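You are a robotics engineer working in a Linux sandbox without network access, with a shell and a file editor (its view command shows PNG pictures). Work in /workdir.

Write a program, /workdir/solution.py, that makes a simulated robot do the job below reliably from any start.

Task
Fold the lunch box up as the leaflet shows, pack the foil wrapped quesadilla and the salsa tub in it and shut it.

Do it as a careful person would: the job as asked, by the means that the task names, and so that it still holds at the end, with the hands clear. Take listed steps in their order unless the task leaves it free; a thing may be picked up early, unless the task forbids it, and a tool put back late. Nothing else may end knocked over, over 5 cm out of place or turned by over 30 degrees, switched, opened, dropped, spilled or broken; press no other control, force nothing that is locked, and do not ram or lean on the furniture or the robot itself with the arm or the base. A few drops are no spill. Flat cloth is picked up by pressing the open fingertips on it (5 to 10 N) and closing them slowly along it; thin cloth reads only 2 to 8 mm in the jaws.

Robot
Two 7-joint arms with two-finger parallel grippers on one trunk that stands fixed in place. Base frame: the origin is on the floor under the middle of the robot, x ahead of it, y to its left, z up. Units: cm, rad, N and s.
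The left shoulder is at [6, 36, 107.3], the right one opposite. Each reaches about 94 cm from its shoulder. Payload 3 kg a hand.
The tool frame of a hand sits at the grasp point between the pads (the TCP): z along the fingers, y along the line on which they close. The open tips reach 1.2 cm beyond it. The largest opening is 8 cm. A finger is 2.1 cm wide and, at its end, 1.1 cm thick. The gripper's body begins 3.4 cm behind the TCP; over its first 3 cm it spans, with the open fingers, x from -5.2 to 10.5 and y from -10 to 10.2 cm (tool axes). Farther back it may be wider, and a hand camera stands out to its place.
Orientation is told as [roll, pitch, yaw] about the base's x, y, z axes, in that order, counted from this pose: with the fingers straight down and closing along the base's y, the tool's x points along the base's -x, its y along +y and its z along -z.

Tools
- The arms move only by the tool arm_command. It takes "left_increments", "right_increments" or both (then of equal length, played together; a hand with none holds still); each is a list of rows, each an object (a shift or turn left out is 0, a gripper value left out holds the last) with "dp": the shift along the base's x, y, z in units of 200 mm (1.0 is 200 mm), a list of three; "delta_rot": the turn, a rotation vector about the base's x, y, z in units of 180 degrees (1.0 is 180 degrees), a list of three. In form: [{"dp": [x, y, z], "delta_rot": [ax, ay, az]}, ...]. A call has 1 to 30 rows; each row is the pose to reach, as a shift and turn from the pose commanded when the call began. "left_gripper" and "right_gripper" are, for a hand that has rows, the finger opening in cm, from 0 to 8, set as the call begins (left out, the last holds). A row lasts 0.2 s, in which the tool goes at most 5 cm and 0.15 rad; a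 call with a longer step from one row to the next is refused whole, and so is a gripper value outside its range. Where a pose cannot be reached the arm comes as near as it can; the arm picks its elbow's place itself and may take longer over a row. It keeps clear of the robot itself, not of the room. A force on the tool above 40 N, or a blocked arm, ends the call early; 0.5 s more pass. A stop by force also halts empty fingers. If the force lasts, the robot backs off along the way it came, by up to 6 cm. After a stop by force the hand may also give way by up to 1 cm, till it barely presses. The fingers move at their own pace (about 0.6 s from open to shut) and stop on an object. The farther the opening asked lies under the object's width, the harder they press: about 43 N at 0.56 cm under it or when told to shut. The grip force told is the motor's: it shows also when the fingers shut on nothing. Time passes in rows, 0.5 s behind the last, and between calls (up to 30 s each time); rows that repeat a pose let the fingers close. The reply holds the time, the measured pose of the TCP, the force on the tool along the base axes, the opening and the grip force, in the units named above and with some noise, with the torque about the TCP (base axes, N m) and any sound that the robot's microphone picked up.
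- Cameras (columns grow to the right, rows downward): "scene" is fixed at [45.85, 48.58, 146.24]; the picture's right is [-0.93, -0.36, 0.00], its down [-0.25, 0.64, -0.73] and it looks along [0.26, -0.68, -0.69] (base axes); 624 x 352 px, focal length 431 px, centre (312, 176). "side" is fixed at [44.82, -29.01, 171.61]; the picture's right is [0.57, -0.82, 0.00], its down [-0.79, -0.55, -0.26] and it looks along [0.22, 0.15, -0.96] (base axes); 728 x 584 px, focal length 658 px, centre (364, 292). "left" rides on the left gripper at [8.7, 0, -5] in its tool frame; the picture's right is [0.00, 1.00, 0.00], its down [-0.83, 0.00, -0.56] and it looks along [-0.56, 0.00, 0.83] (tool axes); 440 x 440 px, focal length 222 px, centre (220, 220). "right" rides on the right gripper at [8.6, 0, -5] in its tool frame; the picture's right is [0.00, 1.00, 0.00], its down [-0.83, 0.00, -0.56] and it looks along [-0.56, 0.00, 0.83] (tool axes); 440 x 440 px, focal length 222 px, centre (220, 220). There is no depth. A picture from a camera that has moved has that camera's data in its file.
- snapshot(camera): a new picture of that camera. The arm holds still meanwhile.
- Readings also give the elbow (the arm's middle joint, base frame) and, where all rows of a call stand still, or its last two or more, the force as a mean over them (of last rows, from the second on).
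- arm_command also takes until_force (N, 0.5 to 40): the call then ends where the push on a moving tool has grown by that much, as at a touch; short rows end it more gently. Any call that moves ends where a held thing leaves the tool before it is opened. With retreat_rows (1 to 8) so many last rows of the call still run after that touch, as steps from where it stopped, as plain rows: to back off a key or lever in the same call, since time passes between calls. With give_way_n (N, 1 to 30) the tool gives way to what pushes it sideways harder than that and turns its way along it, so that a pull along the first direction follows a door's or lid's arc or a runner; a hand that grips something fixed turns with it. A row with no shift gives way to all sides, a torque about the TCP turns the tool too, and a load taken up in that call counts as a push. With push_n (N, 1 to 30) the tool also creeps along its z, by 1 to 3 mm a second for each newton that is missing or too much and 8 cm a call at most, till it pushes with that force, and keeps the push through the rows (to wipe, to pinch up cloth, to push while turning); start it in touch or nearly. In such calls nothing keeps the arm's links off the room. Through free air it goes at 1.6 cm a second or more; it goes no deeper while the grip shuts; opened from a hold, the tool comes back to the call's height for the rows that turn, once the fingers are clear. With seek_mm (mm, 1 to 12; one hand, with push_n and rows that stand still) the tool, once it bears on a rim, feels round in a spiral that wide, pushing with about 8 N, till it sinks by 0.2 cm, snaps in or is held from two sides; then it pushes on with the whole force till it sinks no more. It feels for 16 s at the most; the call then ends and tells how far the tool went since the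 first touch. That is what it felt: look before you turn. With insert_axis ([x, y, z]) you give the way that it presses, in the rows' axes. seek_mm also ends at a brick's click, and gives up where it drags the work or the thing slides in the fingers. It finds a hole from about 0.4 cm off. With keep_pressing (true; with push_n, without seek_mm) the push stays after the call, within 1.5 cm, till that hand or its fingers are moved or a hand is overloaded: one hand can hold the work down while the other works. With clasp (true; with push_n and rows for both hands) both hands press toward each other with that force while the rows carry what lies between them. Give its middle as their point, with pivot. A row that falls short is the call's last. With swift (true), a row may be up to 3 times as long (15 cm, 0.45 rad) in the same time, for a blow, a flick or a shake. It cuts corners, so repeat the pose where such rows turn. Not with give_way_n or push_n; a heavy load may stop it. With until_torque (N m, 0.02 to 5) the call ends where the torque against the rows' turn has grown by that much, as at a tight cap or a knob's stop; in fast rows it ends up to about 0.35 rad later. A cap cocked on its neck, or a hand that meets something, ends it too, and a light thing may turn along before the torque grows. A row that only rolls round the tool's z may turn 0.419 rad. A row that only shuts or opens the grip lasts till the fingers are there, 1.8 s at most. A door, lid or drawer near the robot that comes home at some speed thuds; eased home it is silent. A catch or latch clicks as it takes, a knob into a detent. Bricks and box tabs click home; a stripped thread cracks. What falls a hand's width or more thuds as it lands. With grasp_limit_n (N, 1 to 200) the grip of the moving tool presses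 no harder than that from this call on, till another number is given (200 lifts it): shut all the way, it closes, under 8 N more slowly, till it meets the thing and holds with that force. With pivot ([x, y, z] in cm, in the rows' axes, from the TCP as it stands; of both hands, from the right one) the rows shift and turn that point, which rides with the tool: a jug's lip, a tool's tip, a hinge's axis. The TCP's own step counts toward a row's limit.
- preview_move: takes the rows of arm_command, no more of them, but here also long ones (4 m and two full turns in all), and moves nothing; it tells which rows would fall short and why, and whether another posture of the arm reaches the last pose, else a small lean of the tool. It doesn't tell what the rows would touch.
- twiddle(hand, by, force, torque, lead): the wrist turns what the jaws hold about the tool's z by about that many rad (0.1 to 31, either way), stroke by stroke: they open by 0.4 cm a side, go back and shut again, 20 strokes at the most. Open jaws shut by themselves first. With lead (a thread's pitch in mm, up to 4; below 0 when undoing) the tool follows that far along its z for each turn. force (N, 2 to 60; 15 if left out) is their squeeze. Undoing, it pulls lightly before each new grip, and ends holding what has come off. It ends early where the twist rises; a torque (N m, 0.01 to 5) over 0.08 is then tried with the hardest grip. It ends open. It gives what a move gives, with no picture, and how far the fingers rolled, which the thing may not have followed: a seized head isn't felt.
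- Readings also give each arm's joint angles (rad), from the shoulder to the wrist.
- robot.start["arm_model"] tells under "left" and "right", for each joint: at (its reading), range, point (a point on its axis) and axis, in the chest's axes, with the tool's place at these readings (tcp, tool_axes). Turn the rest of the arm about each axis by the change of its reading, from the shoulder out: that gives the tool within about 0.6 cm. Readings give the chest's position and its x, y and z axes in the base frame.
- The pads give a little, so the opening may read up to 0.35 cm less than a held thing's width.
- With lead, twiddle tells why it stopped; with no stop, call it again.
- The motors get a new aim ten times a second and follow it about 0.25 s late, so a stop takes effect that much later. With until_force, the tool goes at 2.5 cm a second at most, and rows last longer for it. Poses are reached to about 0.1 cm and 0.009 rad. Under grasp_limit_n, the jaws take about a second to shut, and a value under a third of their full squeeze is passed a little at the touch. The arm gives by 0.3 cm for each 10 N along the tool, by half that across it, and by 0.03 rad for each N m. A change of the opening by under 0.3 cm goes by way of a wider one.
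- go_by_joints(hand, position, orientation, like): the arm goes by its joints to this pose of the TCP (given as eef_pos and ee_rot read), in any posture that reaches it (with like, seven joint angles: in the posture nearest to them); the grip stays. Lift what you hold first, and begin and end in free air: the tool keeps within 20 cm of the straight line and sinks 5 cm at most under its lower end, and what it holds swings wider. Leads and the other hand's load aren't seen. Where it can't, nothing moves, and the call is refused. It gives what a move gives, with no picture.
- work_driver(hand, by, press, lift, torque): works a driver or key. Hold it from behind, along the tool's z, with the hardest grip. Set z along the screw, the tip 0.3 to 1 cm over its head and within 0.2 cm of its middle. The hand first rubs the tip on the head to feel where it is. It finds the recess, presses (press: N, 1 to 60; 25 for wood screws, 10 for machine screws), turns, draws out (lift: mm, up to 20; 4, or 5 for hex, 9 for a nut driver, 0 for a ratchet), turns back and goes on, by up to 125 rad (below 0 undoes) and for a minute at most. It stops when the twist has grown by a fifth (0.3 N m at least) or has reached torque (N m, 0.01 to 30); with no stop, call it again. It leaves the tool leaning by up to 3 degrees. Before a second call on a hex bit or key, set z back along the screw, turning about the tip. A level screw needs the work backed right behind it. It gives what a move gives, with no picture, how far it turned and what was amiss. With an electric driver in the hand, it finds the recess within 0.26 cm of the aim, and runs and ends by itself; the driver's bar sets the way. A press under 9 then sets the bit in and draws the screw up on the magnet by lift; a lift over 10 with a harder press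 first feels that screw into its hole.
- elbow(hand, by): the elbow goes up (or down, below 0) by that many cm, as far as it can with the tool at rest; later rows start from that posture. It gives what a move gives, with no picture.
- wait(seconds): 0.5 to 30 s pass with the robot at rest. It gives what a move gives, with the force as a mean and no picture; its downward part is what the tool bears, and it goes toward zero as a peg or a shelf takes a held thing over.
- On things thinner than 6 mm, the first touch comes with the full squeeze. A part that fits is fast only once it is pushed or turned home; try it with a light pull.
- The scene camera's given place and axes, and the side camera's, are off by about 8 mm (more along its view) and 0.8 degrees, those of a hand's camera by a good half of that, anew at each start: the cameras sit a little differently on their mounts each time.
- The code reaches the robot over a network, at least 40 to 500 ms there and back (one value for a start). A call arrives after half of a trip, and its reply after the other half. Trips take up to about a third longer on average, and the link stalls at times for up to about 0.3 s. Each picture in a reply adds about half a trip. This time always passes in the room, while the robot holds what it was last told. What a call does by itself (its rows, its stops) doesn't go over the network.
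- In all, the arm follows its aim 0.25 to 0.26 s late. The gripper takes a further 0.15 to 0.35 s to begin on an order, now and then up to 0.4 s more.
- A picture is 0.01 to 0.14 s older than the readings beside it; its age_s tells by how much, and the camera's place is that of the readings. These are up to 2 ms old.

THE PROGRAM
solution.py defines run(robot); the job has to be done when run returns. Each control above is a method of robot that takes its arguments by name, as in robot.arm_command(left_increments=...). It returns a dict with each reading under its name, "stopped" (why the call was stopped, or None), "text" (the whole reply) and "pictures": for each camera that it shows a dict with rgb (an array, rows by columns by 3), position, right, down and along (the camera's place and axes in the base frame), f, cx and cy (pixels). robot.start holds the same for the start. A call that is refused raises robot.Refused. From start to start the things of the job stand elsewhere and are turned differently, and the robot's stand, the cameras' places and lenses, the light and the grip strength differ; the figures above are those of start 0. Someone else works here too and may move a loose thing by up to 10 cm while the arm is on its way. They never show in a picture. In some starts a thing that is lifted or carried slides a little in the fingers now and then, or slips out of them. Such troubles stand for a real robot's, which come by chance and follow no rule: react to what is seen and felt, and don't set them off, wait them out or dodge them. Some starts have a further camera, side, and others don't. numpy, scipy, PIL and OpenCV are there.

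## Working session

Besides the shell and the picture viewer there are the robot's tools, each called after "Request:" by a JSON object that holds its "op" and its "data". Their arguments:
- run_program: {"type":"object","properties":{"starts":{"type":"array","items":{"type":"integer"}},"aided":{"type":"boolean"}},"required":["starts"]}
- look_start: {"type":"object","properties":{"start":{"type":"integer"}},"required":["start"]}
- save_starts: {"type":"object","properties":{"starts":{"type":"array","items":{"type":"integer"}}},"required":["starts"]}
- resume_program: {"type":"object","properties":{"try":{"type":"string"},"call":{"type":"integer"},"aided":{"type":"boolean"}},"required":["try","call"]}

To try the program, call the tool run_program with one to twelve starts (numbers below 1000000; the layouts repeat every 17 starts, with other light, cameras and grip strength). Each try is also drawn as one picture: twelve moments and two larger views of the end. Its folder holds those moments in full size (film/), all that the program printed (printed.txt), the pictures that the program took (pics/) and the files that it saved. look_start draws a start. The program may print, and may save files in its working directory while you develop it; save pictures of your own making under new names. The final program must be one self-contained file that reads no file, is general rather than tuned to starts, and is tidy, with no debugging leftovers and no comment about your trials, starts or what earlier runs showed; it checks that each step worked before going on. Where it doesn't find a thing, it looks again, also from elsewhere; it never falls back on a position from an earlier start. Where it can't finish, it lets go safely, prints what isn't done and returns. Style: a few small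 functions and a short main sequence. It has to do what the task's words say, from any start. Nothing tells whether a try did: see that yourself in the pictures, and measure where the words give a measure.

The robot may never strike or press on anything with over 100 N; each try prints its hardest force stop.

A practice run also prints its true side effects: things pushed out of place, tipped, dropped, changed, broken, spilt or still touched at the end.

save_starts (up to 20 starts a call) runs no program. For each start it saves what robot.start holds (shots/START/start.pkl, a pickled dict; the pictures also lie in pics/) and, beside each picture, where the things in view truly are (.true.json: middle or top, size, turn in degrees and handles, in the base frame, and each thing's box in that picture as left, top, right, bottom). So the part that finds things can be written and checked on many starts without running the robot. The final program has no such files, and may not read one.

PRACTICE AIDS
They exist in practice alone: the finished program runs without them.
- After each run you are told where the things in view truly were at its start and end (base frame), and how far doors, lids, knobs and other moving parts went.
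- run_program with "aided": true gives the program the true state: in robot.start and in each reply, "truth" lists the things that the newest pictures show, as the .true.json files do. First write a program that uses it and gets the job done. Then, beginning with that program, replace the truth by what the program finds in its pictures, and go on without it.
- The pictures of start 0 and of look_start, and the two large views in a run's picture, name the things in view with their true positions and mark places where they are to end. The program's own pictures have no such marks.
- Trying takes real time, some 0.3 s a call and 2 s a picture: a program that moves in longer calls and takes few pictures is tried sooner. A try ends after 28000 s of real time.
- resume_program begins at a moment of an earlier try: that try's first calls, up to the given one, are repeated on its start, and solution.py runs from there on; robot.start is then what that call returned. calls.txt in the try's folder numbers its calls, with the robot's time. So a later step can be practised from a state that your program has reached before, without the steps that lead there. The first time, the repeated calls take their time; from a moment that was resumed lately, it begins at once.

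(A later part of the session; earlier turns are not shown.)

Request:
{"op": "run_program", "data": {"starts": [1,4,5,6,7,8,9,10,11,12,15,16], "aided": true}}

```text
start 1: the program ran to its end; ended at 856 s after 480 calls; force stops 0; side effects: none; picture: runs/092_start1/film.png
truly, at the start (base frame, cm): lunch box middle [59.1, -9.8, 74.1], turned -133.0 degrees; foil wrapped quesadilla middle [65.5, -37.3, 74.8], turned 148.0 degrees; lunch box inside top [59.4, -10.1, 74.3], turned -133.0 degrees; salsa tub middle [50.9, -36.2, 75.0], turned 120.0 degrees; lunch box front wall middle [53.5, -4.5, 74.1], turned to 0.0 degrees (shut 90.0, open 0.0); lunch box right front ear middle [46.5, -12.1, 74.1], turned to -0.0 degrees (shut 90.0, open 0.0); lunch box left front ear middle [60.6, 2.9, 74.1], turned to -0.0 degrees (shut 90.0, open 0.0); lunch box right outer wall middle [51.7, -17.8, 74.1], turned to -0.0 degrees (shut 90.0, open 0.0); lunch box left outer wall middle [66.6, -1.9, 74.1], turned to -0.0 degrees (shut 90.0, open 0.0); lunch box right wall top middle [49.7, -19.9, 74.1], turned to 0.0 degrees (shut 90.0, open 0.0); lunch box right inner wall middle [47.8, -21.9, 74.1], turned to 0.0 degrees (shut 90.0, open 0.0); lunch box left wall top middle [68.6, 0.2, 74.1], turned to 0.0 degrees (shut 90.0, open 0.0); lunch box back wall middle [64.8, -15.2, 74.1], turned to -0.0 degrees (shut 90.0, open 0.0); lunch box left inner wall middle [70.5, 2.3, 74.1], turned to 0.0 degrees (shut 90.0, open 0.0); lunch box right back ear middle [57.7, -22.6, 74.1], turned to 0.0 degrees (shut 90.0, open 0.0); lunch box right lid wing middle [64.3, -27.1, 74.1], turned to 0.0 degrees (shut 90.0, open 0.0)
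truly, at the end (base frame, cm): lunch box middle [48.5, -5.3, 74.1], turned -89.0 degrees; foil wrapped quesadilla middle [48.3, -7.6, 75.1], turned -178.0 degrees; lunch box inside top [48.9, -5.3, 74.3], turned -89.0 degrees; salsa tub middle [47.3, -2.7, 75.3], turned 123.0 degrees; lunch box right wall top middle [48.7, -13.3, 79.2], turned to 91.5 degrees (shut 90.0, open 0.0); lunch box right outer wall middle [48.7, -13.6, 76.7], turned to 89.4 degrees (shut 90.0, open 0.0); lunch box right lid wing middle [48.9, -12.1, 77.2], turned to 103.3 degrees (shut 90.0, open 0.0); lunch box right back ear middle [51.7, -13.2, 76.6], turned to 89.4 degrees (shut 90.0, open 0.0); lunch box right inner wall middle [48.7, -12.9, 76.7], turned to 87.7 degrees (shut 90.0, open 0.0); lunch box left wall top middle [48.4, 2.7, 79.2], turned to 93.2 degrees (shut 90.0, open 0.0); lunch box right front ear middle [45.6, -13.4, 76.7], turned to 89.4 degrees (shut 90.0, open 0.0); lunch box lid middle [48.8, -5.3, 79.0], turned to 93.5 degrees (shut 90.0, open 0.0); lunch box left outer wall middle [48.4, 3.1, 76.7], turned to 89.4 degrees (shut 90.0, open 0.0); lunch box left front ear middle [45.3, 2.7, 76.7], turned to 89.4 degrees (shut 90.0, open 0.0); lunch box left lid wing middle [48.6, 1.5, 77.2], turned to 103.3 degrees (shut 90.0, open 0.0); lunch box left inner wall middle [48.4, 2.3, 76.7], turned to 86.0 degrees (shut 90.0, open 0.0)
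truly, parts that move: lunch box front wall turns from 90 (shut) to 0 (open) degrees: 0 at the start, 0 to 100.4 on the way, 86.9 at the end; lunch box right front ear turns from 90 (shut) to 0 (open) degrees: -0 at the start, -0 to 166.4 on the way, 89.4 at the end; lunch box left front ear turns from 90 (shut) to 0 (open) degrees: -0 at the start, -0.4 to 164.8 on the way, 89.4 at the end; lunch box right outer wall turns from 90 (shut) to 0 (open) degrees: -0 at the start, -0 to 90.5 on the way, 89.4 at the end; lunch box left outer wall turns from 90 (shut) to 0 (open) degrees: -0 at the start, -0.2 to 90.5 on the way, 89.4 at the end; lunch box right wall top turns from 90 (shut) to 0 (open) degrees: 0 at the start, 0 to 93.3 on the way, 91.5 at the end; lunch box right inner wall turns from 90 (shut) to 0 (open) degrees: 0 at the start, 0 to 111.7 on the way, 87.7 at the end; lunch box left wall top turns from 90 (shut) to 0 (open) degrees: 0 at the start, -0.3 to 98.9 on the way, 93.2 at the end
The lunch box is folded, packed and shut.

start 4: the program ran to its end; ended at 968 s after 604 calls; force stops 0; side effects: none; picture: runs/092_start4/film.png
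truly, at the start (base frame, cm): lunch box middle [53.4, -12.3, 74.1], turned -100.0 degrees; foil wrapped quesadilla middle [69.6, -37.6, 74.8], turned 62.0 degrees; lunch box inside top [53.8, -12.3, 74.3], turned -100.0 degrees; salsa tub middle [60.9, -30.7, 75.0], turned -96.0 degrees; lunch box right inner wall middle [50.4, -28.6, 74.1], turned to 0.0 degrees (shut 90.0, open 0.0); lunch box right wall top middle [50.9, -25.8, 74.1], turned to 0.0 degrees (shut 90.0, open 0.0); lunch box right outer wall middle [51.4, -23.0, 74.1], turned to -0.0 degrees (shut 90.0, open 0.0); lunch box right back ear middle [59.0, -23.8, 74.1], turned to 0.0 degrees (shut 90.0, open 0.0); lunch box right front ear middle [44.0, -21.0, 74.1], turned to -0.0 degrees (shut 90.0, open 0.0); lunch box left back ear middle [62.8, -3.6, 74.1], turned to 0.0 degrees (shut 90.0, open 0.0); lunch box right lid wing middle [67.0, -24.0, 74.1], turned to 0.0 degrees (shut 90.0, open 0.0); lunch box left wall top middle [55.9, 1.3, 74.1], turned to 0.0 degrees (shut 90.0, open 0.0); lunch box left inner wall middle [56.4, 4.1, 74.1], turned to 0.0 degrees (shut 90.0, open 0.0); lunch box left outer wall middle [55.4, -1.6, 74.1], turned to -0.0 degrees (shut 90.0, open 0.0); lunch box left lid wing middle [70.3, -6.2, 74.1], turned to 0.0 degrees (shut 90.0, open 0.0); lunch box left front ear middle [47.7, -0.8, 74.1], turned to -0.0 degrees (shut 90.0, open 0.0)
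truly, at the end (base frame, cm): lunch box middle [49.1, -5.2, 74.1], turned -88.0 degrees; foil wrapped quesadilla middle [49.2, -7.3, 75.1], turned 4.0 degrees; lunch box inside top [49.5, -5.2, 74.3], turned -88.0 degrees; salsa tub middle [47.8, -2.7, 75.3], turned -91.0 degrees; lunch box right wall top middle [49.4, -13.2, 79.3], turned to 90.5 degrees (shut 90.0, open 0.0); lunch box right lid wing middle [49.7, -12.0, 77.2], turned to 103.2 degrees (shut 90.0, open 0.0); lunch box right outer wall middle [49.5, -13.6, 76.7], turned to 89.4 degrees (shut 90.0, open 0.0); lunch box right inner wall middle [49.4, -12.9, 76.7], turned to 88.7 degrees (shut 90.0, open 0.0); lunch box right back ear middle [52.5, -13.1, 76.6], turned to 89.4 degrees (shut 90.0, open 0.0); lunch box right front ear middle [46.3, -13.4, 76.7], turned to 89.4 degrees (shut 90.0, open 0.0); lunch box lid middle [49.4, -5.2, 79.0], turned to 94.1 degrees (shut 90.0, open 0.0); lunch box left wall top middle [48.8, 2.8, 79.2], turned to 92.9 degrees (shut 90.0, open 0.0); lunch box back wall middle [54.4, -5.0, 76.7], turned to 88.4 degrees (shut 90.0, open 0.0); lunch box tuck flap middle [44.3, -5.4, 76.6], turned to 84.9 degrees (shut 90.0, open 0.0); lunch box front wall middle [43.7, -5.4, 76.7], turned to 86.8 degrees (shut 90.0, open 0.0); lunch box left lid wing middle [49.1, 1.6, 77.2], turned to 103.3 degrees (shut 90.0, open 0.0)
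truly, parts that move: lunch box right inner wall turns from 90 (shut) to 0 (open) degrees: 0 at the start, 0 to 112.5 on the way, 88.7 at the end; lunch box right wall top turns from 90 (shut) to 0 (open) degrees: 0 at the start, 0 to 92.2 on the way, 90.5 at the end; lunch box right outer wall turns from 90 (shut) to 0 (open) degrees: -0 at the start, -0 to 90.5 on the way, 89.4 at the end; lunch box right back ear turns from 90 (shut) to 0 (open) degrees: 0 at the start, -1.1 to 152.2 on the way, 89.4 at the end; lunch box right front ear turns from 90 (shut) to 0 (open) degrees: -0 at the start, -0 to 167.7 on the way, 89.4 at the end; lunch box left back ear turns from 90 (shut) to 0 (open) degrees: 0 at the start, -2.9 to 160.8 on the way, 89.4 at the end; lunch box right lid wing turns from 90 (shut) to 0 (open) degrees: 0 at the start, 0 to 172 on the way, 103.2 at the end; lunch box left wall top turns from 90 (shut) to 0 (open) degrees: 0 at the start, -0.2 to 98.1 on the way, 92.9 at the end
Stopped: the lid is not right down. Not done: shut lid

start 5: the program ran to its end; ended at 704 s after 440 calls; force stops 0; side effects: none; picture: runs/092_start5/film.png
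truly, at the start (base frame, cm): lunch box middle [50.2, -5.8, 74.1], turned -100.0 degrees; foil wrapped quesadilla middle [52.9, -38.5, 74.8], turned -56.0 degrees; lunch box inside top [50.6, -5.8, 74.3], turned -100.0 degrees; salsa tub middle [71.7, -26.1, 75.0], turned -157.0 degrees; lunch box left front ear middle [44.5, 5.7, 74.1], turned to -0.0 degrees (shut 90.0, open 0.0); lunch box front wall middle [42.5, -4.4, 74.1], turned to 0.0 degrees (shut 90.0, open 0.0); lunch box left outer wall middle [52.1, 5.0, 74.1], turned to -0.0 degrees (shut 90.0, open 0.0); lunch box left wall top middle [52.6, 7.8, 74.1], turned to 0.0 degrees (shut 90.0, open 0.0); lunch box left inner wall middle [53.1, 10.6, 74.1], turned to 0.0 degrees (shut 90.0, open 0.0); white lid middle [48.0, 21.2, 75.2], turned 90.0 degrees; lunch box right inner wall middle [47.2, -22.1, 74.1], turned to 0.0 degrees (shut 90.0, open 0.0); lunch box right wall top middle [47.7, -19.3, 74.1], turned to 0.0 degrees (shut 90.0, open 0.0); lunch box left back ear middle [59.6, 3.0, 74.1], turned to 0.0 degrees (shut 90.0, open 0.0); lunch box right front ear middle [40.8, -14.5, 74.1], turned to -0.0 degrees (shut 90.0, open 0.0); green lid middle [56.8, 21.2, 75.2], turned 90.0 degrees; lunch box right outer wall middle [48.3, -16.5, 74.1], turned to -0.0 degrees (shut 90.0, open 0.0)
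truly, at the end (base frame, cm): lunch box middle [49.1, -5.2, 74.1], turned -87.0 degrees; foil wrapped quesadilla middle [49.2, -7.3, 75.1], turned 4.0 degrees; lunch box inside top [49.5, -5.2, 74.3], turned -87.0 degrees; salsa tub middle [48.0, -2.6, 75.3], turned -152.0 degrees; lunch box right wall top middle [49.5, -13.2, 79.3], turned to 90.5 degrees (shut 90.0, open 0.0); lunch box right outer wall middle [49.6, -13.5, 76.7], turned to 89.4 degrees (shut 90.0, open 0.0); lunch box right lid wing middle [49.7, -12.0, 77.2], turned to 103.2 degrees (shut 90.0, open 0.0); lunch box left wall top middle [48.7, 2.8, 79.2], turned to 93.0 degrees (shut 90.0, open 0.0); lunch box right inner wall middle [49.5, -12.8, 76.7], turned to 88.7 degrees (shut 90.0, open 0.0); lunch box right back ear middle [52.5, -13.0, 76.6], turned to 89.4 degrees (shut 90.0, open 0.0); lunch box right front ear middle [46.4, -13.4, 76.7], turned to 89.4 degrees (shut 90.0, open 0.0); lunch box lid middle [49.3, -5.2, 79.0], turned to 93.2 degrees (shut 90.0, open 0.0); lunch box left outer wall middle [48.6, 3.1, 76.7], turned to 89.4 degrees (shut 90.0, open 0.0); lunch box left front ear middle [45.5, 2.6, 76.7], turned to 89.4 degrees (shut 90.0, open 0.0); lunch box left lid wing middle [48.9, 1.6, 77.2], turned to 103.3 degrees (shut 90.0, open 0.0); lunch box left inner wall middle [48.7, 2.4, 76.7], turned to 86.2 degrees (shut 90.0, open 0.0)
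truly, parts that move: lunch box left front ear turns from 90 (shut) to 0 (open) degrees: -0 at the start, -0.2 to 167.6 on the way, 89.4 at the end; lunch box front wall turns from 90 (shut) to 0 (open) degrees: 0 at the start, 0 to 99.6 on the way, 86.6 at the end; lunch box left outer wall turns from 90 (shut) to 0 (open) degrees: -0 at the start, -0.2 to 90.5 on the way, 89.4 at the end; lunch box left wall top turns from 90 (shut) to 0 (open) degrees: 0 at the start, -0.2 to 95.8 on the way, 93 at the end; lunch box left inner wall turns from 90 (shut) to 0 (open) degrees: 0 at the start, 0 to 100.1 on the way, 86.2 at the end; lunch box right inner wall turns from 90 (shut) to 0 (open) degrees: 0 at the start, 0 to 110.9 on the way, 88.7 at the end; lunch box right wall top turns from 90 (shut) to 0 (open) degrees: 0 at the start, 0 to 92.5 on the way, 90.5 at the end; lunch box left back ear turns from 90 (shut) to 0 (open) degrees: 0 at the start, -2.9 to 158.8 on the way, 89.4 at the end
The lunch box is folded, packed and shut.

start 6: the program ran to its end; ended at 903 s after 540 calls; force stops 0; side effects: none; picture: runs/092_start6/film.png
truly, at the start (base frame, cm): lunch box middle [42.9, -1.3, 74.1], turned -84.0 degrees; foil wrapped quesadilla middle [42.5, -31.4, 74.8], turned 116.0 degrees; lunch box inside top [43.3, -1.3, 74.3], turned -84.0 degrees; salsa tub middle [51.9, -25.3, 75.0], turned -7.0 degrees; lunch box left outer wall middle [41.7, 9.5, 74.1], turned to -0.0 degrees (shut 90.0, open 0.0); lunch box left wall top middle [41.3, 12.4, 74.1], turned to 0.0 degrees (shut 90.0, open 0.0); lunch box left front ear middle [34.1, 8.0, 74.1], turned to -0.0 degrees (shut 90.0, open 0.0); lunch box front wall middle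 [35.2, -2.2, 74.1], turned to 0.0 degrees (shut 90.0, open 0.0); lunch box left back ear middle [49.3, 9.7, 74.1], turned to 0.0 degrees (shut 90.0, open 0.0); lunch box left inner wall middle [41.0, 15.2, 74.1], turned to 0.0 degrees (shut 90.0, open 0.0); lunch box back wall middle [50.6, -0.5, 74.1], turned to -0.0 degrees (shut 90.0, open 0.0); lunch box left lid wing middle [57.3, 9.4, 74.1], turned to 0.0 degrees (shut 90.0, open 0.0); lunch box right outer wall middle [44.1, -12.2, 74.1], turned to -0.0 degrees (shut 90.0, open 0.0); lunch box lid middle [58.2, 0.4, 74.1], turned to -0.0 degrees (shut 90.0, open 0.0); lunch box right front ear middle [36.4, -12.4, 74.1], turned to -0.0 degrees (shut 90.0, open 0.0); lunch box right inner wall middle [44.7, -17.8, 74.1], turned to 0.0 degrees (shut 90.0, open 0.0)
truly, at the end (base frame, cm): lunch box middle [48.8, -5.3, 74.1], turned -88.0 degrees; foil wrapped quesadilla middle [48.4, -7.6, 75.1], turned -177.0 degrees; lunch box inside top [49.2, -5.3, 74.3], turned -88.0 degrees; salsa tub middle [47.9, -2.8, 75.3], turned -5.0 degrees; lunch box right wall top middle [49.1, -13.4, 79.3], turned to 89.8 degrees (shut 90.0, open 0.0); lunch box right lid wing middle [49.1, -12.1, 78.1], turned to 103.2 degrees (shut 90.0, open 0.0); lunch box right outer wall middle [49.1, -13.7, 76.7], turned to 89.4 degrees (shut 90.0, open 0.0); lunch box right inner wall middle [49.0, -13.0, 76.8], turned to 89.4 degrees (shut 90.0, open 0.0); lunch box right back ear middle [52.1, -13.3, 76.6], turned to 89.4 degrees (shut 90.0, open 0.0); lunch box lid middle [49.2, -5.3, 79.9], turned to 84.9 degrees (shut 90.0, open 0.0); lunch box right front ear middle [45.9, -13.4, 76.7], turned to 89.4 degrees (shut 90.0, open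 0.0); lunch box tuck flap middle [44.0, -5.5, 78.3], turned to 91.7 degrees (shut 90.0, open 0.0); lunch box left wall top middle [48.6, 2.7, 79.2], turned to 92.2 degrees (shut 90.0, open 0.0); lunch box back wall middle [54.2, -5.2, 76.7], turned to 88.2 degrees (shut 90.0, open 0.0); lunch box front wall middle [43.4, -5.5, 76.7], turned to 86.0 degrees (shut 90.0, open 0.0); lunch box left lid wing middle [48.7, 1.4, 78.1], turned to 103.2 degrees (shut 90.0, open 0.0)
truly, parts that move: lunch box left outer wall turns from 90 (shut) to 0 (open) degrees: -0 at the start, -0.2 to 90.5 on the way, 89.4 at the end; lunch box left wall top turns from 90 (shut) to 0 (open) degrees: 0 at the start, -0.2 to 99.2 on the way, 92.2 at the end; lunch box left front ear turns from 90 (shut) to 0 (open) degrees: -0 at the start, -0.2 to 167.7 on the way, 89.4 at the end; lunch box front wall turns from 90 (shut) to 0 (open) degrees: 0 at the start, -0.1 to 100.1 on the way, 86 at the end; lunch box left back ear turns from 90 (shut) to 0 (open) degrees: 0 at the start, -3.1 to 158.9 on the way, 89.4 at the end; lunch box left inner wall turns from 90 (shut) to 0 (open) degrees: 0 at the start, 0 to 109.7 on the way, 87 at the end; lunch box back wall turns from 90 (shut) to 0 (open) degrees: -0 at the start, -0 to 137.8 on the way, 88.2 at the end; lunch box left lid wing turns from 90 (shut) to 0 (open) degrees: 0 at the start, 0 to 172 on the way, 103.2 at the end
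Stopped: the lid sprang open. Not done: shut lid

start 7: the program ran to its end; ended at 862 s after 491 calls; force stops 0; side effects: none; picture: runs/092_start7/film.png
truly, at the start (base frame, cm): lunch box middle [38.1, -20.1, 74.1], turned -79.0 degrees; foil wrapped quesadilla middle [51.6, -40.3, 74.8], turned -141.0 degrees; lunch box inside top [38.5, -20.0, 74.3], turned -79.0 degrees; salsa tub middle [36.2, -51.5, 75.0], turned -162.0 degrees; lunch box left lid wing middle [51.6, -8.2, 74.1], turned to 0.0 degrees (shut 90.0, open 0.0); lunch box left back ear middle [43.7, -8.5, 74.1], turned to 0.0 degrees (shut 90.0, open 0.0); lunch box lid middle [53.3, -17.1, 74.1], turned to -0.0 degrees (shut 90.0, open 0.0); lunch box back wall middle [45.8, -18.6, 74.1], turned to -0.0 degrees (shut 90.0, open 0.0); lunch box left outer wall middle [36.0, -9.4, 74.1], turned to -0.0 degrees (shut 90.0, open 0.0); lunch box left wall top middle [35.4, -6.6, 74.1], turned to 0.0 degrees (shut 90.0, open 0.0); lunch box left inner wall middle [34.9, -3.8, 74.1], turned to 0.0 degrees (shut 90.0, open 0.0); lunch box tuck flap middle [60.4, -15.7, 74.1], turned to -0.0 degrees (shut 90.0, open 0.0); lunch box leaflet middle [75.2, -2.0, 87.3], turned -74.0 degrees; lunch box left front ear middle [28.6, -11.5, 74.1], turned to -0.0 degrees (shut 90.0, open 0.0); lunch box right lid wing middle [55.1, -25.9, 74.1], turned to 0.0 degrees (shut 90.0, open 0.0); lunch box right back ear middle [47.7, -28.7, 74.1], turned to 0.0 degrees (shut 90.0, open 0.0)
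truly, at the end (base frame, cm): lunch box middle [48.9, -5.2, 74.1], turned -88.0 degrees; foil wrapped quesadilla middle [48.7, -7.4, 75.1], turned -178.0 degrees; lunch box inside top [49.3, -5.2, 74.3], turned -88.0 degrees; lunch box right wall top middle [49.2, -13.3, 79.2], turned to 91.0 degrees (shut 90.0, open 0.0); lunch box right lid wing middle [49.4, -12.0, 77.2], turned to 103.2 degrees (shut 90.0, open 0.0); lunch box right outer wall middle [49.2, -13.6, 76.7], turned to 89.4 degrees (shut 90.0, open 0.0); lunch box right inner wall middle [49.2, -12.9, 76.7], turned to 88.2 degrees (shut 90.0, open 0.0); lunch box right back ear middle [52.2, -13.1, 76.6], turned to 89.4 degrees (shut 90.0, open 0.0); lunch box right front ear middle [46.0, -13.4, 76.7], turned to 89.4 degrees (shut 90.0, open 0.0); lunch box lid middle [49.2, -5.2, 79.0], turned to 94.5 degrees (shut 90.0, open 0.0); lunch box left wall top middle [48.6, 2.8, 79.2], turned to 92.5 degrees (shut 90.0, open 0.0); lunch box back wall middle [54.2, -5.0, 76.7], turned to 88.1 degrees (shut 90.0, open 0.0); lunch box tuck flap middle [44.1, -5.4, 76.6], turned to 84.4 degrees (shut 90.0, open 0.0); lunch box front wall middle [43.5, -5.4, 76.7], turned to 86.3 degrees (shut 90.0, open 0.0); lunch box left lid wing middle [49.0, 1.6, 77.2], turned to 103.3 degrees (shut 90.0, open 0.0); lunch box left outer wall middle [48.6, 3.1, 76.7], turned to 89.4 degrees (shut 90.0, open 0.0)
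truly, parts that move: lunch box left lid wing turns from 90 (shut) to 0 (open) degrees: 0 at the start, 0 to 172 on the way, 103.3 at the end; lunch box left back ear turns from 90 (shut) to 0 (open) degrees: 0 at the start, -3.2 to 161.3 on the way, 89.4 at the end; lunch box lid turns from 90 (shut) to 0 (open) degrees: -0 at the start, -0.4 to 94.6 on the way, 94.5 at the end; lunch box back wall turns from 90 (shut) to 0 (open) degrees: -0 at the start, -0 to 137.6 on the way, 88.1 at the end; lunch box left outer wall turns from 90 (shut) to 0 (open) degrees: -0 at the start, -0 to 90.5 on the way, 89.4 at the end; lunch box left wall top turns from 90 (shut) to 0 (open) degrees: 0 at the start, -0.2 to 99 on the way, 92.5 at the end; lunch box left inner wall turns from 90 (shut) to 0 (open) degrees: 0 at the start, 0 to 100.2 on the way, 86.6 at the end; lunch box tuck flap turns from 90 (shut) to 0 (open) degrees: -0 at the start, -0 to 113 on the way, 84.4 at the end
Stopped: the lid sprang open. Not done: shut lid

start 8: the program ran to its end; ended at 878 s after 508 calls; force stops 5, the hardest at 54 N; side effects: none; picture: runs/092_start8/film.png
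truly, at the start (base frame, cm): lunch box middle [50.5, -14.7, 74.1], turned -134.0 degrees; foil wrapped quesadilla middle [42.0, -39.7, 74.8], turned 109.0 degrees; lunch box inside top [50.8, -15.0, 74.3], turned -134.0 degrees; salsa tub middle [47.0, -58.0, 75.0], turned -121.0 degrees; lunch box left front ear middle [52.0, -2.0, 74.1], turned to -0.0 degrees (shut 90.0, open 0.0); lunch box front wall middle [44.9, -9.4, 74.1], turned to 0.0 degrees (shut 90.0, open 0.0); lunch box left outer wall middle [58.0, -6.8, 74.1], turned to -0.0 degrees (shut 90.0, open 0.0); lunch box left wall top middle [60.0, -4.7, 74.1], turned to 0.0 degrees (shut 90.0, open 0.0); lunch box left inner wall middle [62.0, -2.7, 74.1], turned to 0.0 degrees (shut 90.0, open 0.0); lunch box right front ear middle [37.9, -16.9, 74.1], turned to -0.0 degrees (shut 90.0, open 0.0); lunch box left back ear middle [63.1, -12.6, 74.1], turned to 0.0 degrees (shut 90.0, open 0.0); lunch box back wall middle [56.2, -20.1, 74.1], turned to -0.0 degrees (shut 90.0, open 0.0); lunch box right outer wall middle [43.0, -22.6, 74.1], turned to -0.0 degrees (shut 90.0, open 0.0); green lid middle [46.8, 16.2, 75.2], turned 90.0 degrees; lunch box right wall top middle [41.0, -24.7, 74.1], turned to 0.0 degrees (shut 90.0, open 0.0); red lid middle [55.6, 16.2, 75.2], turned 90.0 degrees
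truly, at the end (base frame, cm): lunch box middle [48.2, -4.8, 74.1], turned -90.0 degrees; foil wrapped quesadilla middle [48.7, -6.9, 75.1], turned -180.0 degrees; lunch box inside top [48.6, -4.9, 74.3], turned -90.0 degrees; salsa tub middle [47.0, -58.0, 75.0], turned -121.0 degrees; lunch box tuck flap middle [54.9, -4.9, 91.6], turned to 0.9 degrees (shut 90.0, open 0.0); lunch box left lid wing middle [54.3, 4.1, 84.4], turned to 1.1 degrees (shut 90.0, open 0.0); lunch box lid middle [54.3, -4.9, 84.3], turned to 0.3 degrees (shut 90.0, open 0.0); lunch box left wall top middle [48.2, 3.2, 79.2], turned to 92.3 degrees (shut 90.0, open 0.0); lunch box left outer wall middle [48.2, 3.5, 76.7], turned to 89.4 degrees (shut 90.0, open 0.0); lunch box left back ear middle [51.4, 3.1, 76.8], turned to 89.4 degrees (shut 90.0, open 0.0); lunch box left inner wall middle [48.2, 2.8, 76.7], turned to 86.8 degrees (shut 90.0, open 0.0); lunch box left front ear middle [45.1, 3.2, 76.7], turned to 89.4 degrees (shut 90.0, open 0.0); green lid middle [46.8, 16.2, 75.2], turned 90.0 degrees; red lid middle [55.6, 16.2, 75.2], turned 90.0 degrees; salsa cup middle [46.8, 24.8, 75.7], turned 90.0 degrees; sour cream cup middle [55.6, 24.8, 75.7], turned 90.0 degrees
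truly, parts that move: lunch box left front ear turns from 90 (shut) to 0 (open) degrees: -0 at the start, -0.1 to 165.8 on the way, 89.4 at the end; lunch box front wall turns from 90 (shut) to 0 (open) degrees: 0 at the start, 0 to 100.7 on the way, 87 at the end; lunch box left outer wall turns from 90 (shut) to 0 (open) degrees: -0 at the start, -0.1 to 90.5 on the way, 89.4 at the end; lunch box left wall top turns from 90 (shut) to 0 (open) degrees: 0 at the start, -0.2 to 95.8 on the way, 92.3 at the end; lunch box left inner wall turns from 90 (shut) to 0 (open) degrees: 0 at the start, 0 to 103.2 on the way, 86.8 at the end; lunch box right front ear turns from 90 (shut) to 0 (open) degrees: -0 at the start, -0 to 166.1 on the way, 89.4 at the end; lunch box left back ear turns from 90 (shut) to 0 (open) degrees: 0 at the start, -2.8 to 159.1 on the way, 89.4 at the end; lunch box back wall turns from 90 (shut) to 0 (open) degrees: -0 at the start, -0 to 137.6 on the way, 84.9 at the end
Stopped: stopped in row 1 (right hand): the force on the tool passed its limit at 54 N (the readings are from after the stop); the commanded pose is now the measured one. Not done: pack, fold wings, shut lid

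start 9: the program ran to its end; ended at 915 s after 530 calls; force stops 0; side effects: none; picture: runs/092_start9/film.png
truly, at the start (base frame, cm): lunch box middle [46.2, -4.6, 74.1], turned 165.0 degrees; foil wrapped quesadilla middle [49.2, -40.2, 74.8], turned -174.0 degrees; lunch box inside top [46.1, -5.0, 74.3], turned 165.0 degrees; salsa tub middle [39.8, -37.4, 75.0], turned 174.0 degrees; lunch box tuck flap middle [40.2, -26.5, 74.1], turned to -0.0 degrees (shut 90.0, open 0.0); lunch box lid middle [42.1, -19.5, 74.1], turned to -0.0 degrees (shut 90.0, open 0.0); lunch box left lid wing middle [50.8, -22.0, 74.1], turned to 0.0 degrees (shut 90.0, open 0.0); lunch box left front ear middle [58.2, 0.0, 74.1], turned to -0.0 degrees (shut 90.0, open 0.0); lunch box leaflet middle [82.4, -6.4, 87.3], turned -85.0 degrees; lunch box right lid wing middle [33.4, -17.2, 74.1], turned to 0.0 degrees (shut 90.0, open 0.0); lunch box left wall top middle [59.5, -8.3, 74.1], turned to 0.0 degrees (shut 90.0, open 0.0); lunch box left outer wall middle [56.7, -7.5, 74.1], turned to -0.0 degrees (shut 90.0, open 0.0); lunch box left inner wall middle [62.2, -9.0, 74.1], turned to 0.0 degrees (shut 90.0, open 0.0); lunch box front wall middle [48.3, 2.9, 74.1], turned to 0.0 degrees (shut 90.0, open 0.0); lunch box back wall middle [44.1, -12.1, 74.1], turned to -0.0 degrees (shut 90.0, open 0.0); lunch box left back ear middle [54.1, -14.7, 74.1], turned to 0.0 degrees (shut 90.0, open 0.0)
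truly, at the end (base frame, cm): lunch box middle [48.5, -5.5, 74.1], turned -89.0 degrees; lunch box inside top [48.9, -5.5, 74.3], turned -89.0 degrees; lunch box right wall top middle [48.7, -13.5, 79.3], turned to 89.8 degrees (shut 90.0, open 0.0); lunch box right lid wing middle [48.9, -12.3, 78.1], turned to 103.2 degrees (shut 90.0, open 0.0); lunch box right outer wall middle [48.7, -13.9, 76.7], turned to 89.4 degrees (shut 90.0, open 0.0); lunch box right back ear middle [51.9, -13.4, 76.7], turned to 89.4 degrees (shut 90.0, open 0.0); lunch box right inner wall middle [48.7, -13.1, 76.8], turned to 89.4 degrees (shut 90.0, open 0.0); lunch box lid middle [49.1, -5.5, 79.8], turned to 87.6 degrees (shut 90.0, open 0.0); lunch box right front ear middle [45.6, -13.6, 76.7], turned to 89.4 degrees (shut 90.0, open 0.0); lunch box tuck flap middle [43.8, -5.6, 78.3], turned to 88.8 degrees (shut 90.0, open 0.0); lunch box left wall top middle [48.4, 2.5, 79.2], turned to 92.0 degrees (shut 90.0, open 0.0); lunch box back wall middle [54.0, -5.4, 76.7], turned to 85.5 degrees (shut 90.0, open 0.0); lunch box front wall middle [43.1, -5.6, 76.7], turned to 86.4 degrees (shut 90.0, open 0.0); lunch box left lid wing middle [48.7, 1.3, 78.1], turned to 103.3 degrees (shut 90.0, open 0.0); lunch box left outer wall middle [48.3, 2.9, 76.7], turned to 89.4 degrees (shut 90.0, open 0.0); lunch box left back ear middle [51.5, 2.6, 76.7], turned to 89.4 degrees (shut 90.0, open 0.0)
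truly, parts that move: lunch box tuck flap turns from 90 (shut) to 0 (open) degrees: -0 at the start, -0 to 115.8 on the way, 88.8 at the end; lunch box lid turns from 90 (shut) to 0 (open) degrees: -0 at the start, -0.3 to 88 on the way, 87.6 at the end; lunch box left lid wing turns from 90 (shut) to 0 (open) degrees: 0 at the start, 0 to 172 on the way, 103.3 at the end; lunch box left front ear turns from 90 (shut) to 0 (open) degrees: -0 at the start, -0.2 to 172 on the way, 89.4 at the end; lunch box right lid wing turns from 90 (shut) to 0 (open) degrees: 0 at the start, 0 to 172 on the way, 103.2 at the end; lunch box left wall top turns from 90 (shut) to 0 (open) degrees: 0 at the start, -0.2 to 98.2 on the way, 92 at the end; lunch box left outer wall turns from 90 (shut) to 0 (open) degrees: -0 at the start, -0.1 to 90.5 on the way, 89.4 at the end; lunch box left inner wall turns from 90 (shut) to 0 (open) degrees: 0 at the start, 0 to 108.5 on the way, 87.2 at the end
Stopped: the lid sprang open. Not done: shut lid

start 10: the program ran to its end; ended at 958 s after 477 calls; force stops 4, the hardest at 40 N; side effects: none; picture: runs/092_start10/film.png
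truly, at the start (base frame, cm): lunch box middle [53.8, -22.2, 74.1], turned -13.0 degrees; foil wrapped quesadilla middle [48.8, -44.0, 74.8], turned -19.0 degrees; lunch box inside top [53.9, -21.9, 74.3], turned -13.0 degrees; salsa tub middle [38.9, -34.1, 75.0], turned 96.0 degrees; lunch box left lid wing middle [48.6, -5.0, 74.1], turned to 0.0 degrees (shut 90.0, open 0.0); lunch box left back ear middle [45.6, -12.4, 74.1], turned to 0.0 degrees (shut 90.0, open 0.0); lunch box lid middle [57.4, -7.2, 74.1], turned to -0.0 degrees (shut 90.0, open 0.0); lunch box back wall middle [55.6, -14.6, 74.1], turned to -0.0 degrees (shut 90.0, open 0.0); lunch box tuck flap middle [59.0, -0.1, 74.1], turned to -0.0 degrees (shut 90.0, open 0.0); lunch box left outer wall middle [43.2, -19.7, 74.1], turned to -0.0 degrees (shut 90.0, open 0.0); lunch box left wall top middle [40.4, -19.1, 74.1], turned to 0.0 degrees (shut 90.0, open 0.0); lunch box left inner wall middle [37.6, -18.4, 74.1], turned to 0.0 degrees (shut 90.0, open 0.0); lunch box right lid wing middle [66.2, -9.2, 74.1], turned to 0.0 degrees (shut 90.0, open 0.0); lunch box right back ear middle [65.6, -17.1, 74.1], turned to 0.0 degrees (shut 90.0, open 0.0); lunch box left front ear middle [42.1, -27.3, 74.1], turned to -0.0 degrees (shut 90.0, open 0.0); lunch box front wall middle [52.0, -29.8, 74.1], turned to 0.0 degrees (shut 90.0, open 0.0)
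truly, at the end (base frame, cm): lunch box middle [48.0, -4.9, 74.1], turned -90.0 degrees; foil wrapped quesadilla middle [48.8, -44.0, 74.8], turned -19.0 degrees; lunch box inside top [48.4, -4.9, 74.3], turned -90.0 degrees; salsa tub middle [58.7, -40.6, 75.0], turned 82.0 degrees; lunch box tuck flap middle [55.1, -5.0, 91.5], turned to 0.8 degrees (shut 90.0, open 0.0); lunch box left lid wing middle [54.4, 4.1, 84.4], turned to 1.0 degrees (shut 90.0, open 0.0); lunch box lid middle [54.3, -4.9, 84.3], turned to 0.3 degrees (shut 90.0, open 0.0); lunch box left wall top middle [48.1, 3.1, 79.3], turned to 88.6 degrees (shut 90.0, open 0.0); lunch box left back ear middle [51.3, 3.1, 76.8], turned to 89.4 degrees (shut 90.0, open 0.0); lunch box left outer wall middle [48.1, 3.4, 76.7], turned to 89.4 degrees (shut 90.0, open 0.0); lunch box left inner wall middle [48.1, 2.7, 76.8], turned to 90.6 degrees (shut 90.0, open 0.0); lunch box left front ear middle [44.9, 3.1, 76.7], turned to 89.4 degrees (shut 90.0, open 0.0); lunch box right lid wing middle [54.3, -14.0, 84.4], turned to 0.7 degrees (shut 90.0, open 0.0); green lid middle [51.8, 26.2, 75.2], turned 90.0 degrees; lunch box back wall middle [53.5, -4.9, 76.7], turned to 83.8 degrees (shut 90.0, open 0.0); white lid middle [43.0, 26.2, 75.2], turned 90.0 degrees
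truly, parts that move: lunch box left lid wing turns from 90 (shut) to 0 (open) degrees: 0 at the start, 0 to 2.3 on the way, 1 at the end; lunch box left back ear turns from 90 (shut) to 0 (open) degrees: 0 at the start, -3 to 159.7 on the way, 89.4 at the end; lunch box lid turns from 90 (shut) to 0 (open) degrees: -0 at the start, -0.3 to 13.1 on the way, 0.3 at the end; lunch box back wall turns from 90 (shut) to 0 (open) degrees: -0 at the start, -0 to 137.6 on the way, 83.8 at the end; lunch box tuck flap turns from 90 (shut) to 0 (open) degrees: -0 at the start, -0 to 1.2 on the way, 0.8 at the end; lunch box left outer wall turns from 90 (shut) to 0 (open) degrees: -0 at the start, -0 to 90.5 on the way, 89.4 at the end; lunch box left wall top turns from 90 (shut) to 0 (open) degrees: 0 at the start, -0.2 to 90.1 on the way, 88.6 at the end; lunch box left inner wall turns from 90 (shut) to 0 (open) degrees: 0 at the start, 0 to 98 on the way, 90.6 at the end
Stopped: stopped in row 1 (right hand): the force on the tool passed its limit at 40 N (the readings are from after the stop); the commanded pose is now the measured one. Not done: pack, pack, fold wings, shut lid

start 11: the program ran to its end; ended at 692 s after 384 calls; force stops 1, the hardest at 48 N; side effects: none; picture: runs/092_start11/film.png
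truly, at the start (base frame, cm): lunch box middle [54.4, -9.3, 74.1], turned -123.0 degrees; foil wrapped quesadilla middle [51.4, -39.3, 74.8], turned -102.0 degrees; lunch box inside top [54.8, -9.5, 74.3], turned -123.0 degrees; salsa tub middle [49.0, -55.0, 75.0], turned -123.0 degrees; lunch box left wall top middle [62.0, 2.2, 74.1], turned to 0.0 degrees (shut 90.0, open 0.0); lunch box left inner wall middle [63.6, 4.6, 74.1], turned to 0.0 degrees (shut 90.0, open 0.0); lunch box left back ear middle [66.5, -4.9, 74.1], turned to 0.0 degrees (shut 90.0, open 0.0); lunch box left outer wall middle [60.4, -0.2, 74.1], turned to -0.0 degrees (shut 90.0, open 0.0); lunch box left lid wing middle [72.4, -10.3, 74.1], turned to 0.0 degrees (shut 90.0, open 0.0); lunch box left front ear middle [53.7, 3.5, 74.1], turned to -0.0 degrees (shut 90.0, open 0.0); red lid middle [65.6, 16.2, 75.2], turned 90.0 degrees; lunch box back wall middle [60.9, -13.6, 74.1], turned to -0.0 degrees (shut 90.0, open 0.0); green lid middle [56.8, 16.2, 75.2], turned 90.0 degrees; lunch box lid middle [67.3, -17.8, 74.1], turned to -0.0 degrees (shut 90.0, open 0.0); lunch box front wall middle [47.9, -5.0, 74.1], turned to 0.0 degrees (shut 90.0, open 0.0); sour cream cup middle [65.6, 24.8, 75.7], turned 90.0 degrees
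truly, at the end (base frame, cm): lunch box middle [46.3, -20.2, 74.1], turned 144.0 degrees; foil wrapped quesadilla middle [51.1, -43.1, 74.8], turned -179.0 degrees; lunch box inside top [46.1, -20.5, 74.3], turned 144.0 degrees; salsa tub middle [49.0, -55.0, 75.0], turned -123.0 degrees; lunch box tuck flap middle [42.2, -25.9, 91.5], turned to 0.9 degrees (shut 90.0, open 0.0); lunch box left lid wing middle [49.9, -30.6, 84.4], turned to 0.2 degrees (shut 90.0, open 0.0); lunch box lid middle [42.6, -25.3, 84.3], turned to -0.3 degrees (shut 90.0, open 0.0); lunch box right lid wing middle [35.2, -20.1, 84.4], turned to -1.4 degrees (shut 90.0, open 0.0); lunch box left back ear middle [51.1, -27.7, 76.8], turned to 82.9 degrees (shut 90.0, open 0.0); lunch box left front ear middle [54.7, -22.2, 76.8], turned to 88.8 degrees (shut 90.0, open 0.0); lunch box back wall middle [43.1, -24.7, 76.7], turned to 84.1 degrees (shut 90.0, open 0.0); lunch box right wall top middle [39.8, -15.5, 79.2], turned to 91.2 degrees (shut 90.0, open 0.0); lunch box front wall middle [49.5, -15.7, 76.7], turned to 83.9 degrees (shut 90.0, open 0.0); white lid middle [48.0, 16.2, 75.2], turned 90.0 degrees; lunch box left outer wall middle [55.2, -26.5, 74.2], turned to 0.2 degrees (shut 90.0, open 0.0); green lid middle [56.8, 16.2, 75.2], turned 90.0 degrees
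truly, parts that move: lunch box left wall top turns from 90 (shut) to 0 (open) degrees: 0 at the start, -0.2 to 0.9 on the way, 0.7 at the end; lunch box left inner wall turns from 90 (shut) to 0 (open) degrees: 0 at the start, 0 to 0.9 on the way, 0.9 at the end; lunch box left back ear turns from 90 (shut) to 0 (open) degrees: 0 at the start, -2.9 to 159.7 on the way, 82.9 at the end; lunch box left outer wall turns from 90 (shut) to 0 (open) degrees: -0 at the start, -0.1 to 2.5 on the way, 0.2 at the end; lunch box left lid wing turns from 90 (shut) to 0 (open) degrees: 0 at the start, 0 to 2.5 on the way, 0.2 at the end; lunch box left front ear turns from 90 (shut) to 0 (open) degrees: -0 at the start, -0.4 to 168.1 on the way, 88.8 at the end; lunch box back wall turns from 90 (shut) to 0 (open) degrees: -0 at the start, -0 to 137.7 on the way, 84.1 at the end; lunch box lid turns from 90 (shut) to 0 (open) degrees: -0 at the start, -4.1 to 13 on the way, -0.3 at the end
Stopped: the box is not in sight. Not done: crease left flap, lock left side, place box, pack, pack, fold wings, shut lid

start 12: the program ran to its end; ended at 515 s after 292 calls; force stops 0; side effects: none; picture: runs/092_start12/film.png
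truly, at the start (base frame, cm): lunch box middle [48.9, -0.8, 74.1], turned -123.0 degrees; foil wrapped quesadilla middle [49.1, -41.9, 74.8], turned 27.0 degrees; lunch box inside top [49.2, -1.0, 74.3], turned -123.0 degrees; salsa tub middle [51.5, -23.0, 75.0], turned -61.0 degrees; lunch box right inner wall middle [39.8, -14.7, 74.1], turned to 0.0 degrees (shut 90.0, open 0.0); lunch box leaflet middle [81.3, -2.9, 87.3], turned -76.0 degrees; lunch box right back ear middle [49.7, -13.5, 74.1], turned to 0.0 degrees (shut 90.0, open 0.0); lunch box right wall top middle [41.3, -12.3, 74.1], turned to 0.0 degrees (shut 90.0, open 0.0); lunch box right lid wing middle [56.9, -16.8, 74.1], turned to 0.0 degrees (shut 90.0, open 0.0); lunch box right outer wall middle [42.9, -9.9, 74.1], turned to -0.0 degrees (shut 90.0, open 0.0); lunch box left back ear middle [60.9, 3.6, 74.1], turned to 0.0 degrees (shut 90.0, open 0.0); lunch box left inner wall middle [58.0, 13.1, 74.1], turned to 0.0 degrees (shut 90.0, open 0.0); lunch box left wall top middle [56.4, 10.8, 74.1], turned to 0.0 degrees (shut 90.0, open 0.0); lunch box left lid wing middle [66.8, -1.7, 74.1], turned to 0.0 degrees (shut 90.0, open 0.0); lunch box left outer wall middle [54.8, 8.4, 74.1], turned to -0.0 degrees (shut 90.0, open 0.0); lunch box right front ear middle [36.8, -5.1, 74.1], turned to -0.0 degrees (shut 90.0, open 0.0)
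truly, at the end (base frame, cm): lunch box middle [48.9, -0.8, 74.1], turned -123.0 degrees; foil wrapped quesadilla middle [49.1, -41.9, 74.8], turned 27.0 degrees; lunch box inside top [49.2, -1.0, 74.3], turned -123.0 degrees; salsa tub middle [51.5, -20.4, 75.0], turned -63.0 degrees; lunch box right lid wing middle [56.9, -16.8, 74.1], turned to 0.0 degrees (shut 90.0, open 0.0); lunch box right back ear middle [49.7, -13.5, 74.1], turned to 0.0 degrees (shut 90.0, open 0.0); lunch box right wall top middle [41.3, -12.3, 74.1], turned to 0.0 degrees (shut 90.0, open 0.0); lunch box right inner wall middle [39.8, -14.7, 74.1], turned to 0.0 degrees (shut 90.0, open 0.0); lunch box right outer wall middle [42.9, -9.9, 74.1], turned to -0.0 degrees (shut 90.0, open 0.0); lunch box lid middle [61.8, -9.2, 74.1], turned to -0.0 degrees (shut 90.0, open 0.0); lunch box back wall middle [55.4, -5.0, 74.1], turned to -0.0 degrees (shut 90.0, open 0.0); lunch box tuck flap middle [67.9, -13.2, 74.1], turned to -0.0 degrees (shut 90.0, open 0.0); lunch box right front ear middle [36.8, -5.1, 74.1], turned to -0.0 degrees (shut 90.0, open 0.0); lunch box left lid wing middle [66.8, -1.7, 74.1], turned to 0.0 degrees (shut 90.0, open 0.0); lunch box front wall middle [42.4, 3.5, 74.1], turned to 0.0 degrees (shut 90.0, open 0.0); lunch box left back ear middle [60.9, 3.6, 74.1], turned to 0.0 degrees (shut 90.0, open 0.0)
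truly, parts that move: lunch box right inner wall turns from 90 (shut) to 0 (open) degrees: 0 at the start, 0 to 0 on the way, 0 at the end; lunch box right back ear turns from 90 (shut) to 0 (open) degrees: 0 at the start, 0 to 0 on the way, 0 at the end; lunch box right wall top turns from 90 (shut) to 0 (open) degrees: 0 at the start, 0 to 0 on the way, 0 at the end; lunch box right lid wing turns from 90 (shut) to 0 (open) degrees: 0 at the start, 0 to 0 on the way, 0 at the end; lunch box right outer wall turns from 90 (shut) to 0 (open) degrees: -0 at the start, -0 to -0 on the way, -0 at the end; lunch box left back ear turns from 90 (shut) to 0 (open) degrees: 0 at the start, 0 to 0 on the way, 0 at the end; lunch box left inner wall turns from 90 (shut) to 0 (open) degrees: 0 at the start, 0 to 0 on the way, 0 at the end; lunch box left wall top turns from 90 (shut) to 0 (open) degrees: 0 at the start, 0 to 0 on the way, 0 at the end
Stopped: the salsa tub is not in the fingers. Not done: set aside, raise front, raise back, fold right ears, crease right flap, fold left ears, lock right side, crease left flap, lock left side, place box, pack, pack, fold wings, shut lid

start 15: the program ran to its end; ended at 746 s after 457 calls; force stops 0; side effects: none; picture: runs/092_start15/film.png
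truly, at the start (base frame, cm): lunch box middle [61.4, -16.3, 74.1], turned 15.0 degrees; foil wrapped quesadilla middle [46.3, -39.7, 74.8], turned 166.0 degrees; lunch box inside top [61.3, -15.9, 74.3], turned 15.0 degrees; salsa tub middle [57.3, -42.5, 75.0], turned 18.0 degrees; lunch box left lid wing middle [48.6, -3.6, 74.1], turned to 0.0 degrees (shut 90.0, open 0.0); lunch box left back ear middle [49.5, -11.6, 74.1], turned to 0.0 degrees (shut 90.0, open 0.0); lunch box lid middle [57.4, -1.4, 74.1], turned to -0.0 degrees (shut 90.0, open 0.0); lunch box back wall middle [59.4, -8.7, 74.1], turned to -0.0 degrees (shut 90.0, open 0.0); lunch box tuck flap middle [55.5, 5.7, 74.1], turned to -0.0 degrees (shut 90.0, open 0.0); lunch box left outer wall middle [50.9, -19.1, 74.1], turned to -0.0 degrees (shut 90.0, open 0.0); lunch box left wall top middle [48.1, -19.9, 74.1], turned to 0.0 degrees (shut 90.0, open 0.0); lunch box left inner wall middle [45.4, -20.6, 74.1], turned to 0.0 degrees (shut 90.0, open 0.0); lunch box right lid wing middle [66.1, 1.1, 74.1], turned to 0.0 degrees (shut 90.0, open 0.0); white lid middle [48.0, 16.2, 75.2], turned 90.0 degrees; lunch box right back ear middle [69.3, -6.2, 74.1], turned to 0.0 degrees (shut 90.0, open 0.0); lunch box left front ear middle [53.5, -26.4, 74.1], turned to -0.0 degrees (shut 90.0, open 0.0)
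truly, at the end (base frame, cm): lunch box middle [49.0, -5.2, 74.1], turned -88.0 degrees; foil wrapped quesadilla middle [48.8, -7.5, 75.1], turned -176.0 degrees; lunch box inside top [49.4, -5.2, 74.3], turned -88.0 degrees; salsa tub middle [47.8, -2.8, 75.3], turned 27.0 degrees; lunch box right wall top middle [49.3, -13.2, 79.2], turned to 91.0 degrees (shut 90.0, open 0.0); lunch box right outer wall middle [49.3, -13.6, 76.7], turned to 89.4 degrees (shut 90.0, open 0.0); lunch box right lid wing middle [49.4, -12.0, 77.2], turned to 103.2 degrees (shut 90.0, open 0.0); lunch box right inner wall middle [49.3, -12.8, 76.7], turned to 88.2 degrees (shut 90.0, open 0.0); lunch box right back ear middle [52.3, -13.1, 76.6], turned to 89.4 degrees (shut 90.0, open 0.0); lunch box left wall top middle [48.6, 2.8, 79.2], turned to 93.2 degrees (shut 90.0, open 0.0); lunch box right front ear middle [46.2, -13.3, 76.7], turned to 89.4 degrees (shut 90.0, open 0.0); lunch box lid middle [49.2, -5.2, 79.0], turned to 93.4 degrees (shut 90.0, open 0.0); white lid middle [48.0, 16.2, 75.2], turned 90.0 degrees; lunch box left outer wall middle [48.6, 3.1, 76.7], turned to 89.4 degrees (shut 90.0, open 0.0); lunch box left front ear middle [45.5, 2.7, 76.7], turned to 89.4 degrees (shut 90.0, open 0.0); lunch box left lid wing middle [48.9, 1.6, 77.2], turned to 103.2 degrees (shut 90.0, open 0.0)
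truly, parts that move: lunch box left lid wing turns from 90 (shut) to 0 (open) degrees: 0 at the start, 0 to 172 on the way, 103.2 at the end; lunch box left back ear turns from 90 (shut) to 0 (open) degrees: 0 at the start, -2.9 to 160.7 on the way, 89.4 at the end; lunch box lid turns from 90 (shut) to 0 (open) degrees: -0 at the start, -0.4 to 93.4 on the way, 93.4 at the end; lunch box back wall turns from 90 (shut) to 0 (open) degrees: -0 at the start, -0.1 to 137.7 on the way, 89.2 at the end; lunch box tuck flap turns from 90 (shut) to 0 (open) degrees: -0 at the start, -0 to 117.5 on the way, 85.7 at the end; lunch box left outer wall turns from 90 (shut) to 0 (open) degrees: -0 at the start, -0.2 to 90.5 on the way, 89.4 at the end; lunch box left wall top turns from 90 (shut) to 0 (open) degrees: 0 at the start, -0.2 to 98 on the way, 93.2 at the end; lunch box left inner wall turns from 90 (shut) to 0 (open) degrees: 0 at the start, 0 to 98.2 on the way, 85.9 at the end
The lunch box is folded, packed and shut.

start 16: the program ran to its end; ended at 929 s after 515 calls; force stops 0; side effects: none; picture: runs/092_start16/film.png
truly, at the start (base frame, cm): lunch box middle [43.2, -2.8, 74.1], turned -134.0 degrees; foil wrapped quesadilla middle [43.6, -36.3, 74.8], turned 92.0 degrees; lunch box inside top [43.5, -3.1, 74.3], turned -134.0 degrees; salsa tub middle [51.1, -50.4, 75.0], turned -33.0 degrees; lunch box leaflet middle [78.6, -10.5, 87.3], turned -92.0 degrees; lunch box left back ear middle [55.9, -0.7, 74.1], turned to 0.0 degrees (shut 90.0, open 0.0); lunch box left lid wing middle [60.7, -7.0, 74.1], turned to 0.0 degrees (shut 90.0, open 0.0); lunch box left inner wall middle [54.7, 9.2, 74.1], turned to 0.0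 degrees (shut 90.0, open 0.0); lunch box left wall top middle [52.8, 7.2, 74.1], turned to 0.0 degrees (shut 90.0, open 0.0); lunch box left outer wall middle [50.8, 5.1, 74.1], turned to -0.0 degrees (shut 90.0, open 0.0); lunch box lid middle [54.4, -13.5, 74.1], turned to -0.0 degrees (shut 90.0, open 0.0); lunch box back wall middle [48.9, -8.2, 74.1], turned to -0.0 degrees (shut 90.0, open 0.0); lunch box tuck flap middle [59.7, -18.5, 74.1], turned to -0.0 degrees (shut 90.0, open 0.0); lunch box left front ear middle [44.8, 9.9, 74.1], turned to -0.0 degrees (shut 90.0, open 0.0); red lid middle [50.6, 21.2, 75.2], turned 90.0 degrees; lunch box front wall middle [37.6, 2.6, 74.1], turned to 0.0 degrees (shut 90.0, open 0.0)
truly, at the end (base frame, cm): lunch box middle [49.0, -5.4, 74.1], turned -88.0 degrees; foil wrapped quesadilla middle [49.1, -7.5, 75.1], turned 2.0 degrees; lunch box inside top [49.4, -5.4, 74.3], turned -88.0 degrees; salsa tub middle [47.7, -3.1, 75.3], turned 36.0 degrees; lunch box right wall top middle [49.3, -13.4, 79.2], turned to 90.8 degrees (shut 90.0, open 0.0); lunch box right outer wall middle [49.3, -13.8, 76.7], turned to 89.4 degrees (shut 90.0, open 0.0); lunch box right lid wing middle [49.6, -12.2, 77.2], turned to 103.2 degrees (shut 90.0, open 0.0); lunch box right back ear middle [52.4, -13.3, 76.6], turned to 89.4 degrees (shut 90.0, open 0.0); lunch box right inner wall middle [49.3, -13.0, 76.7], turned to 88.4 degrees (shut 90.0, open 0.0); lunch box left wall top middle [48.8, 2.6, 79.2], turned to 92.5 degrees (shut 90.0, open 0.0); lunch box right front ear middle [46.2, -13.5, 76.7], turned to 89.4 degrees (shut 90.0, open 0.0); lunch box lid middle [49.4, -5.4, 79.0], turned to 94.4 degrees (shut 90.0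, open 0.0); lunch box left outer wall middle [48.8, 2.9, 76.7], turned to 89.4 degrees (shut 90.0, open 0.0); lunch box left front ear middle [45.6, 2.5, 76.7], turned to 89.4 degrees (shut 90.0, open 0.0); lunch box left lid wing middle [49.1, 1.4, 77.2], turned to 103.3 degrees (shut 90.0, open 0.0); lunch box left inner wall middle [48.8, 2.2, 76.7], turned to 86.7 degrees (shut 90.0, open 0.0)
truly, parts that move: lunch box left back ear turns from 90 (shut) to 0 (open) degrees: 0 at the start, -2.7 to 161.9 on the way, 89.4 at the end; lunch box left lid wing turns from 90 (shut) to 0 (open) degrees: 0 at the start, 0 to 172 on the way, 103.3 at the end; lunch box left inner wall turns from 90 (shut) to 0 (open) degrees: 0 at the start, 0 to 109.4 on the way, 86.7 at the end; lunch box left wall top turns from 90 (shut) to 0 (open) degrees: 0 at the start, -0.2 to 99.1 on the way, 92.5 at the end; lunch box left outer wall turns from 90 (shut) to 0 (open) degrees: -0 at the start, -0 to 90.5 on the way, 89.4 at the end; lunch box lid turns from 90 (shut) to 0 (open) degrees: -0 at the start, -0.4 to 94.4 on the way, 94.4 at the end; lunch box back wall turns from 90 (shut) to 0 (open) degrees: -0 at the start, -0.1 to 137.4 on the way, 88.2 at the end; lunch box tuck flap turns from 90 (shut) to 0 (open) degrees: -0 at the start, -0 to 115.3 on the way, 84.6 at the end
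The lunch box is folded, packed and shut.
```

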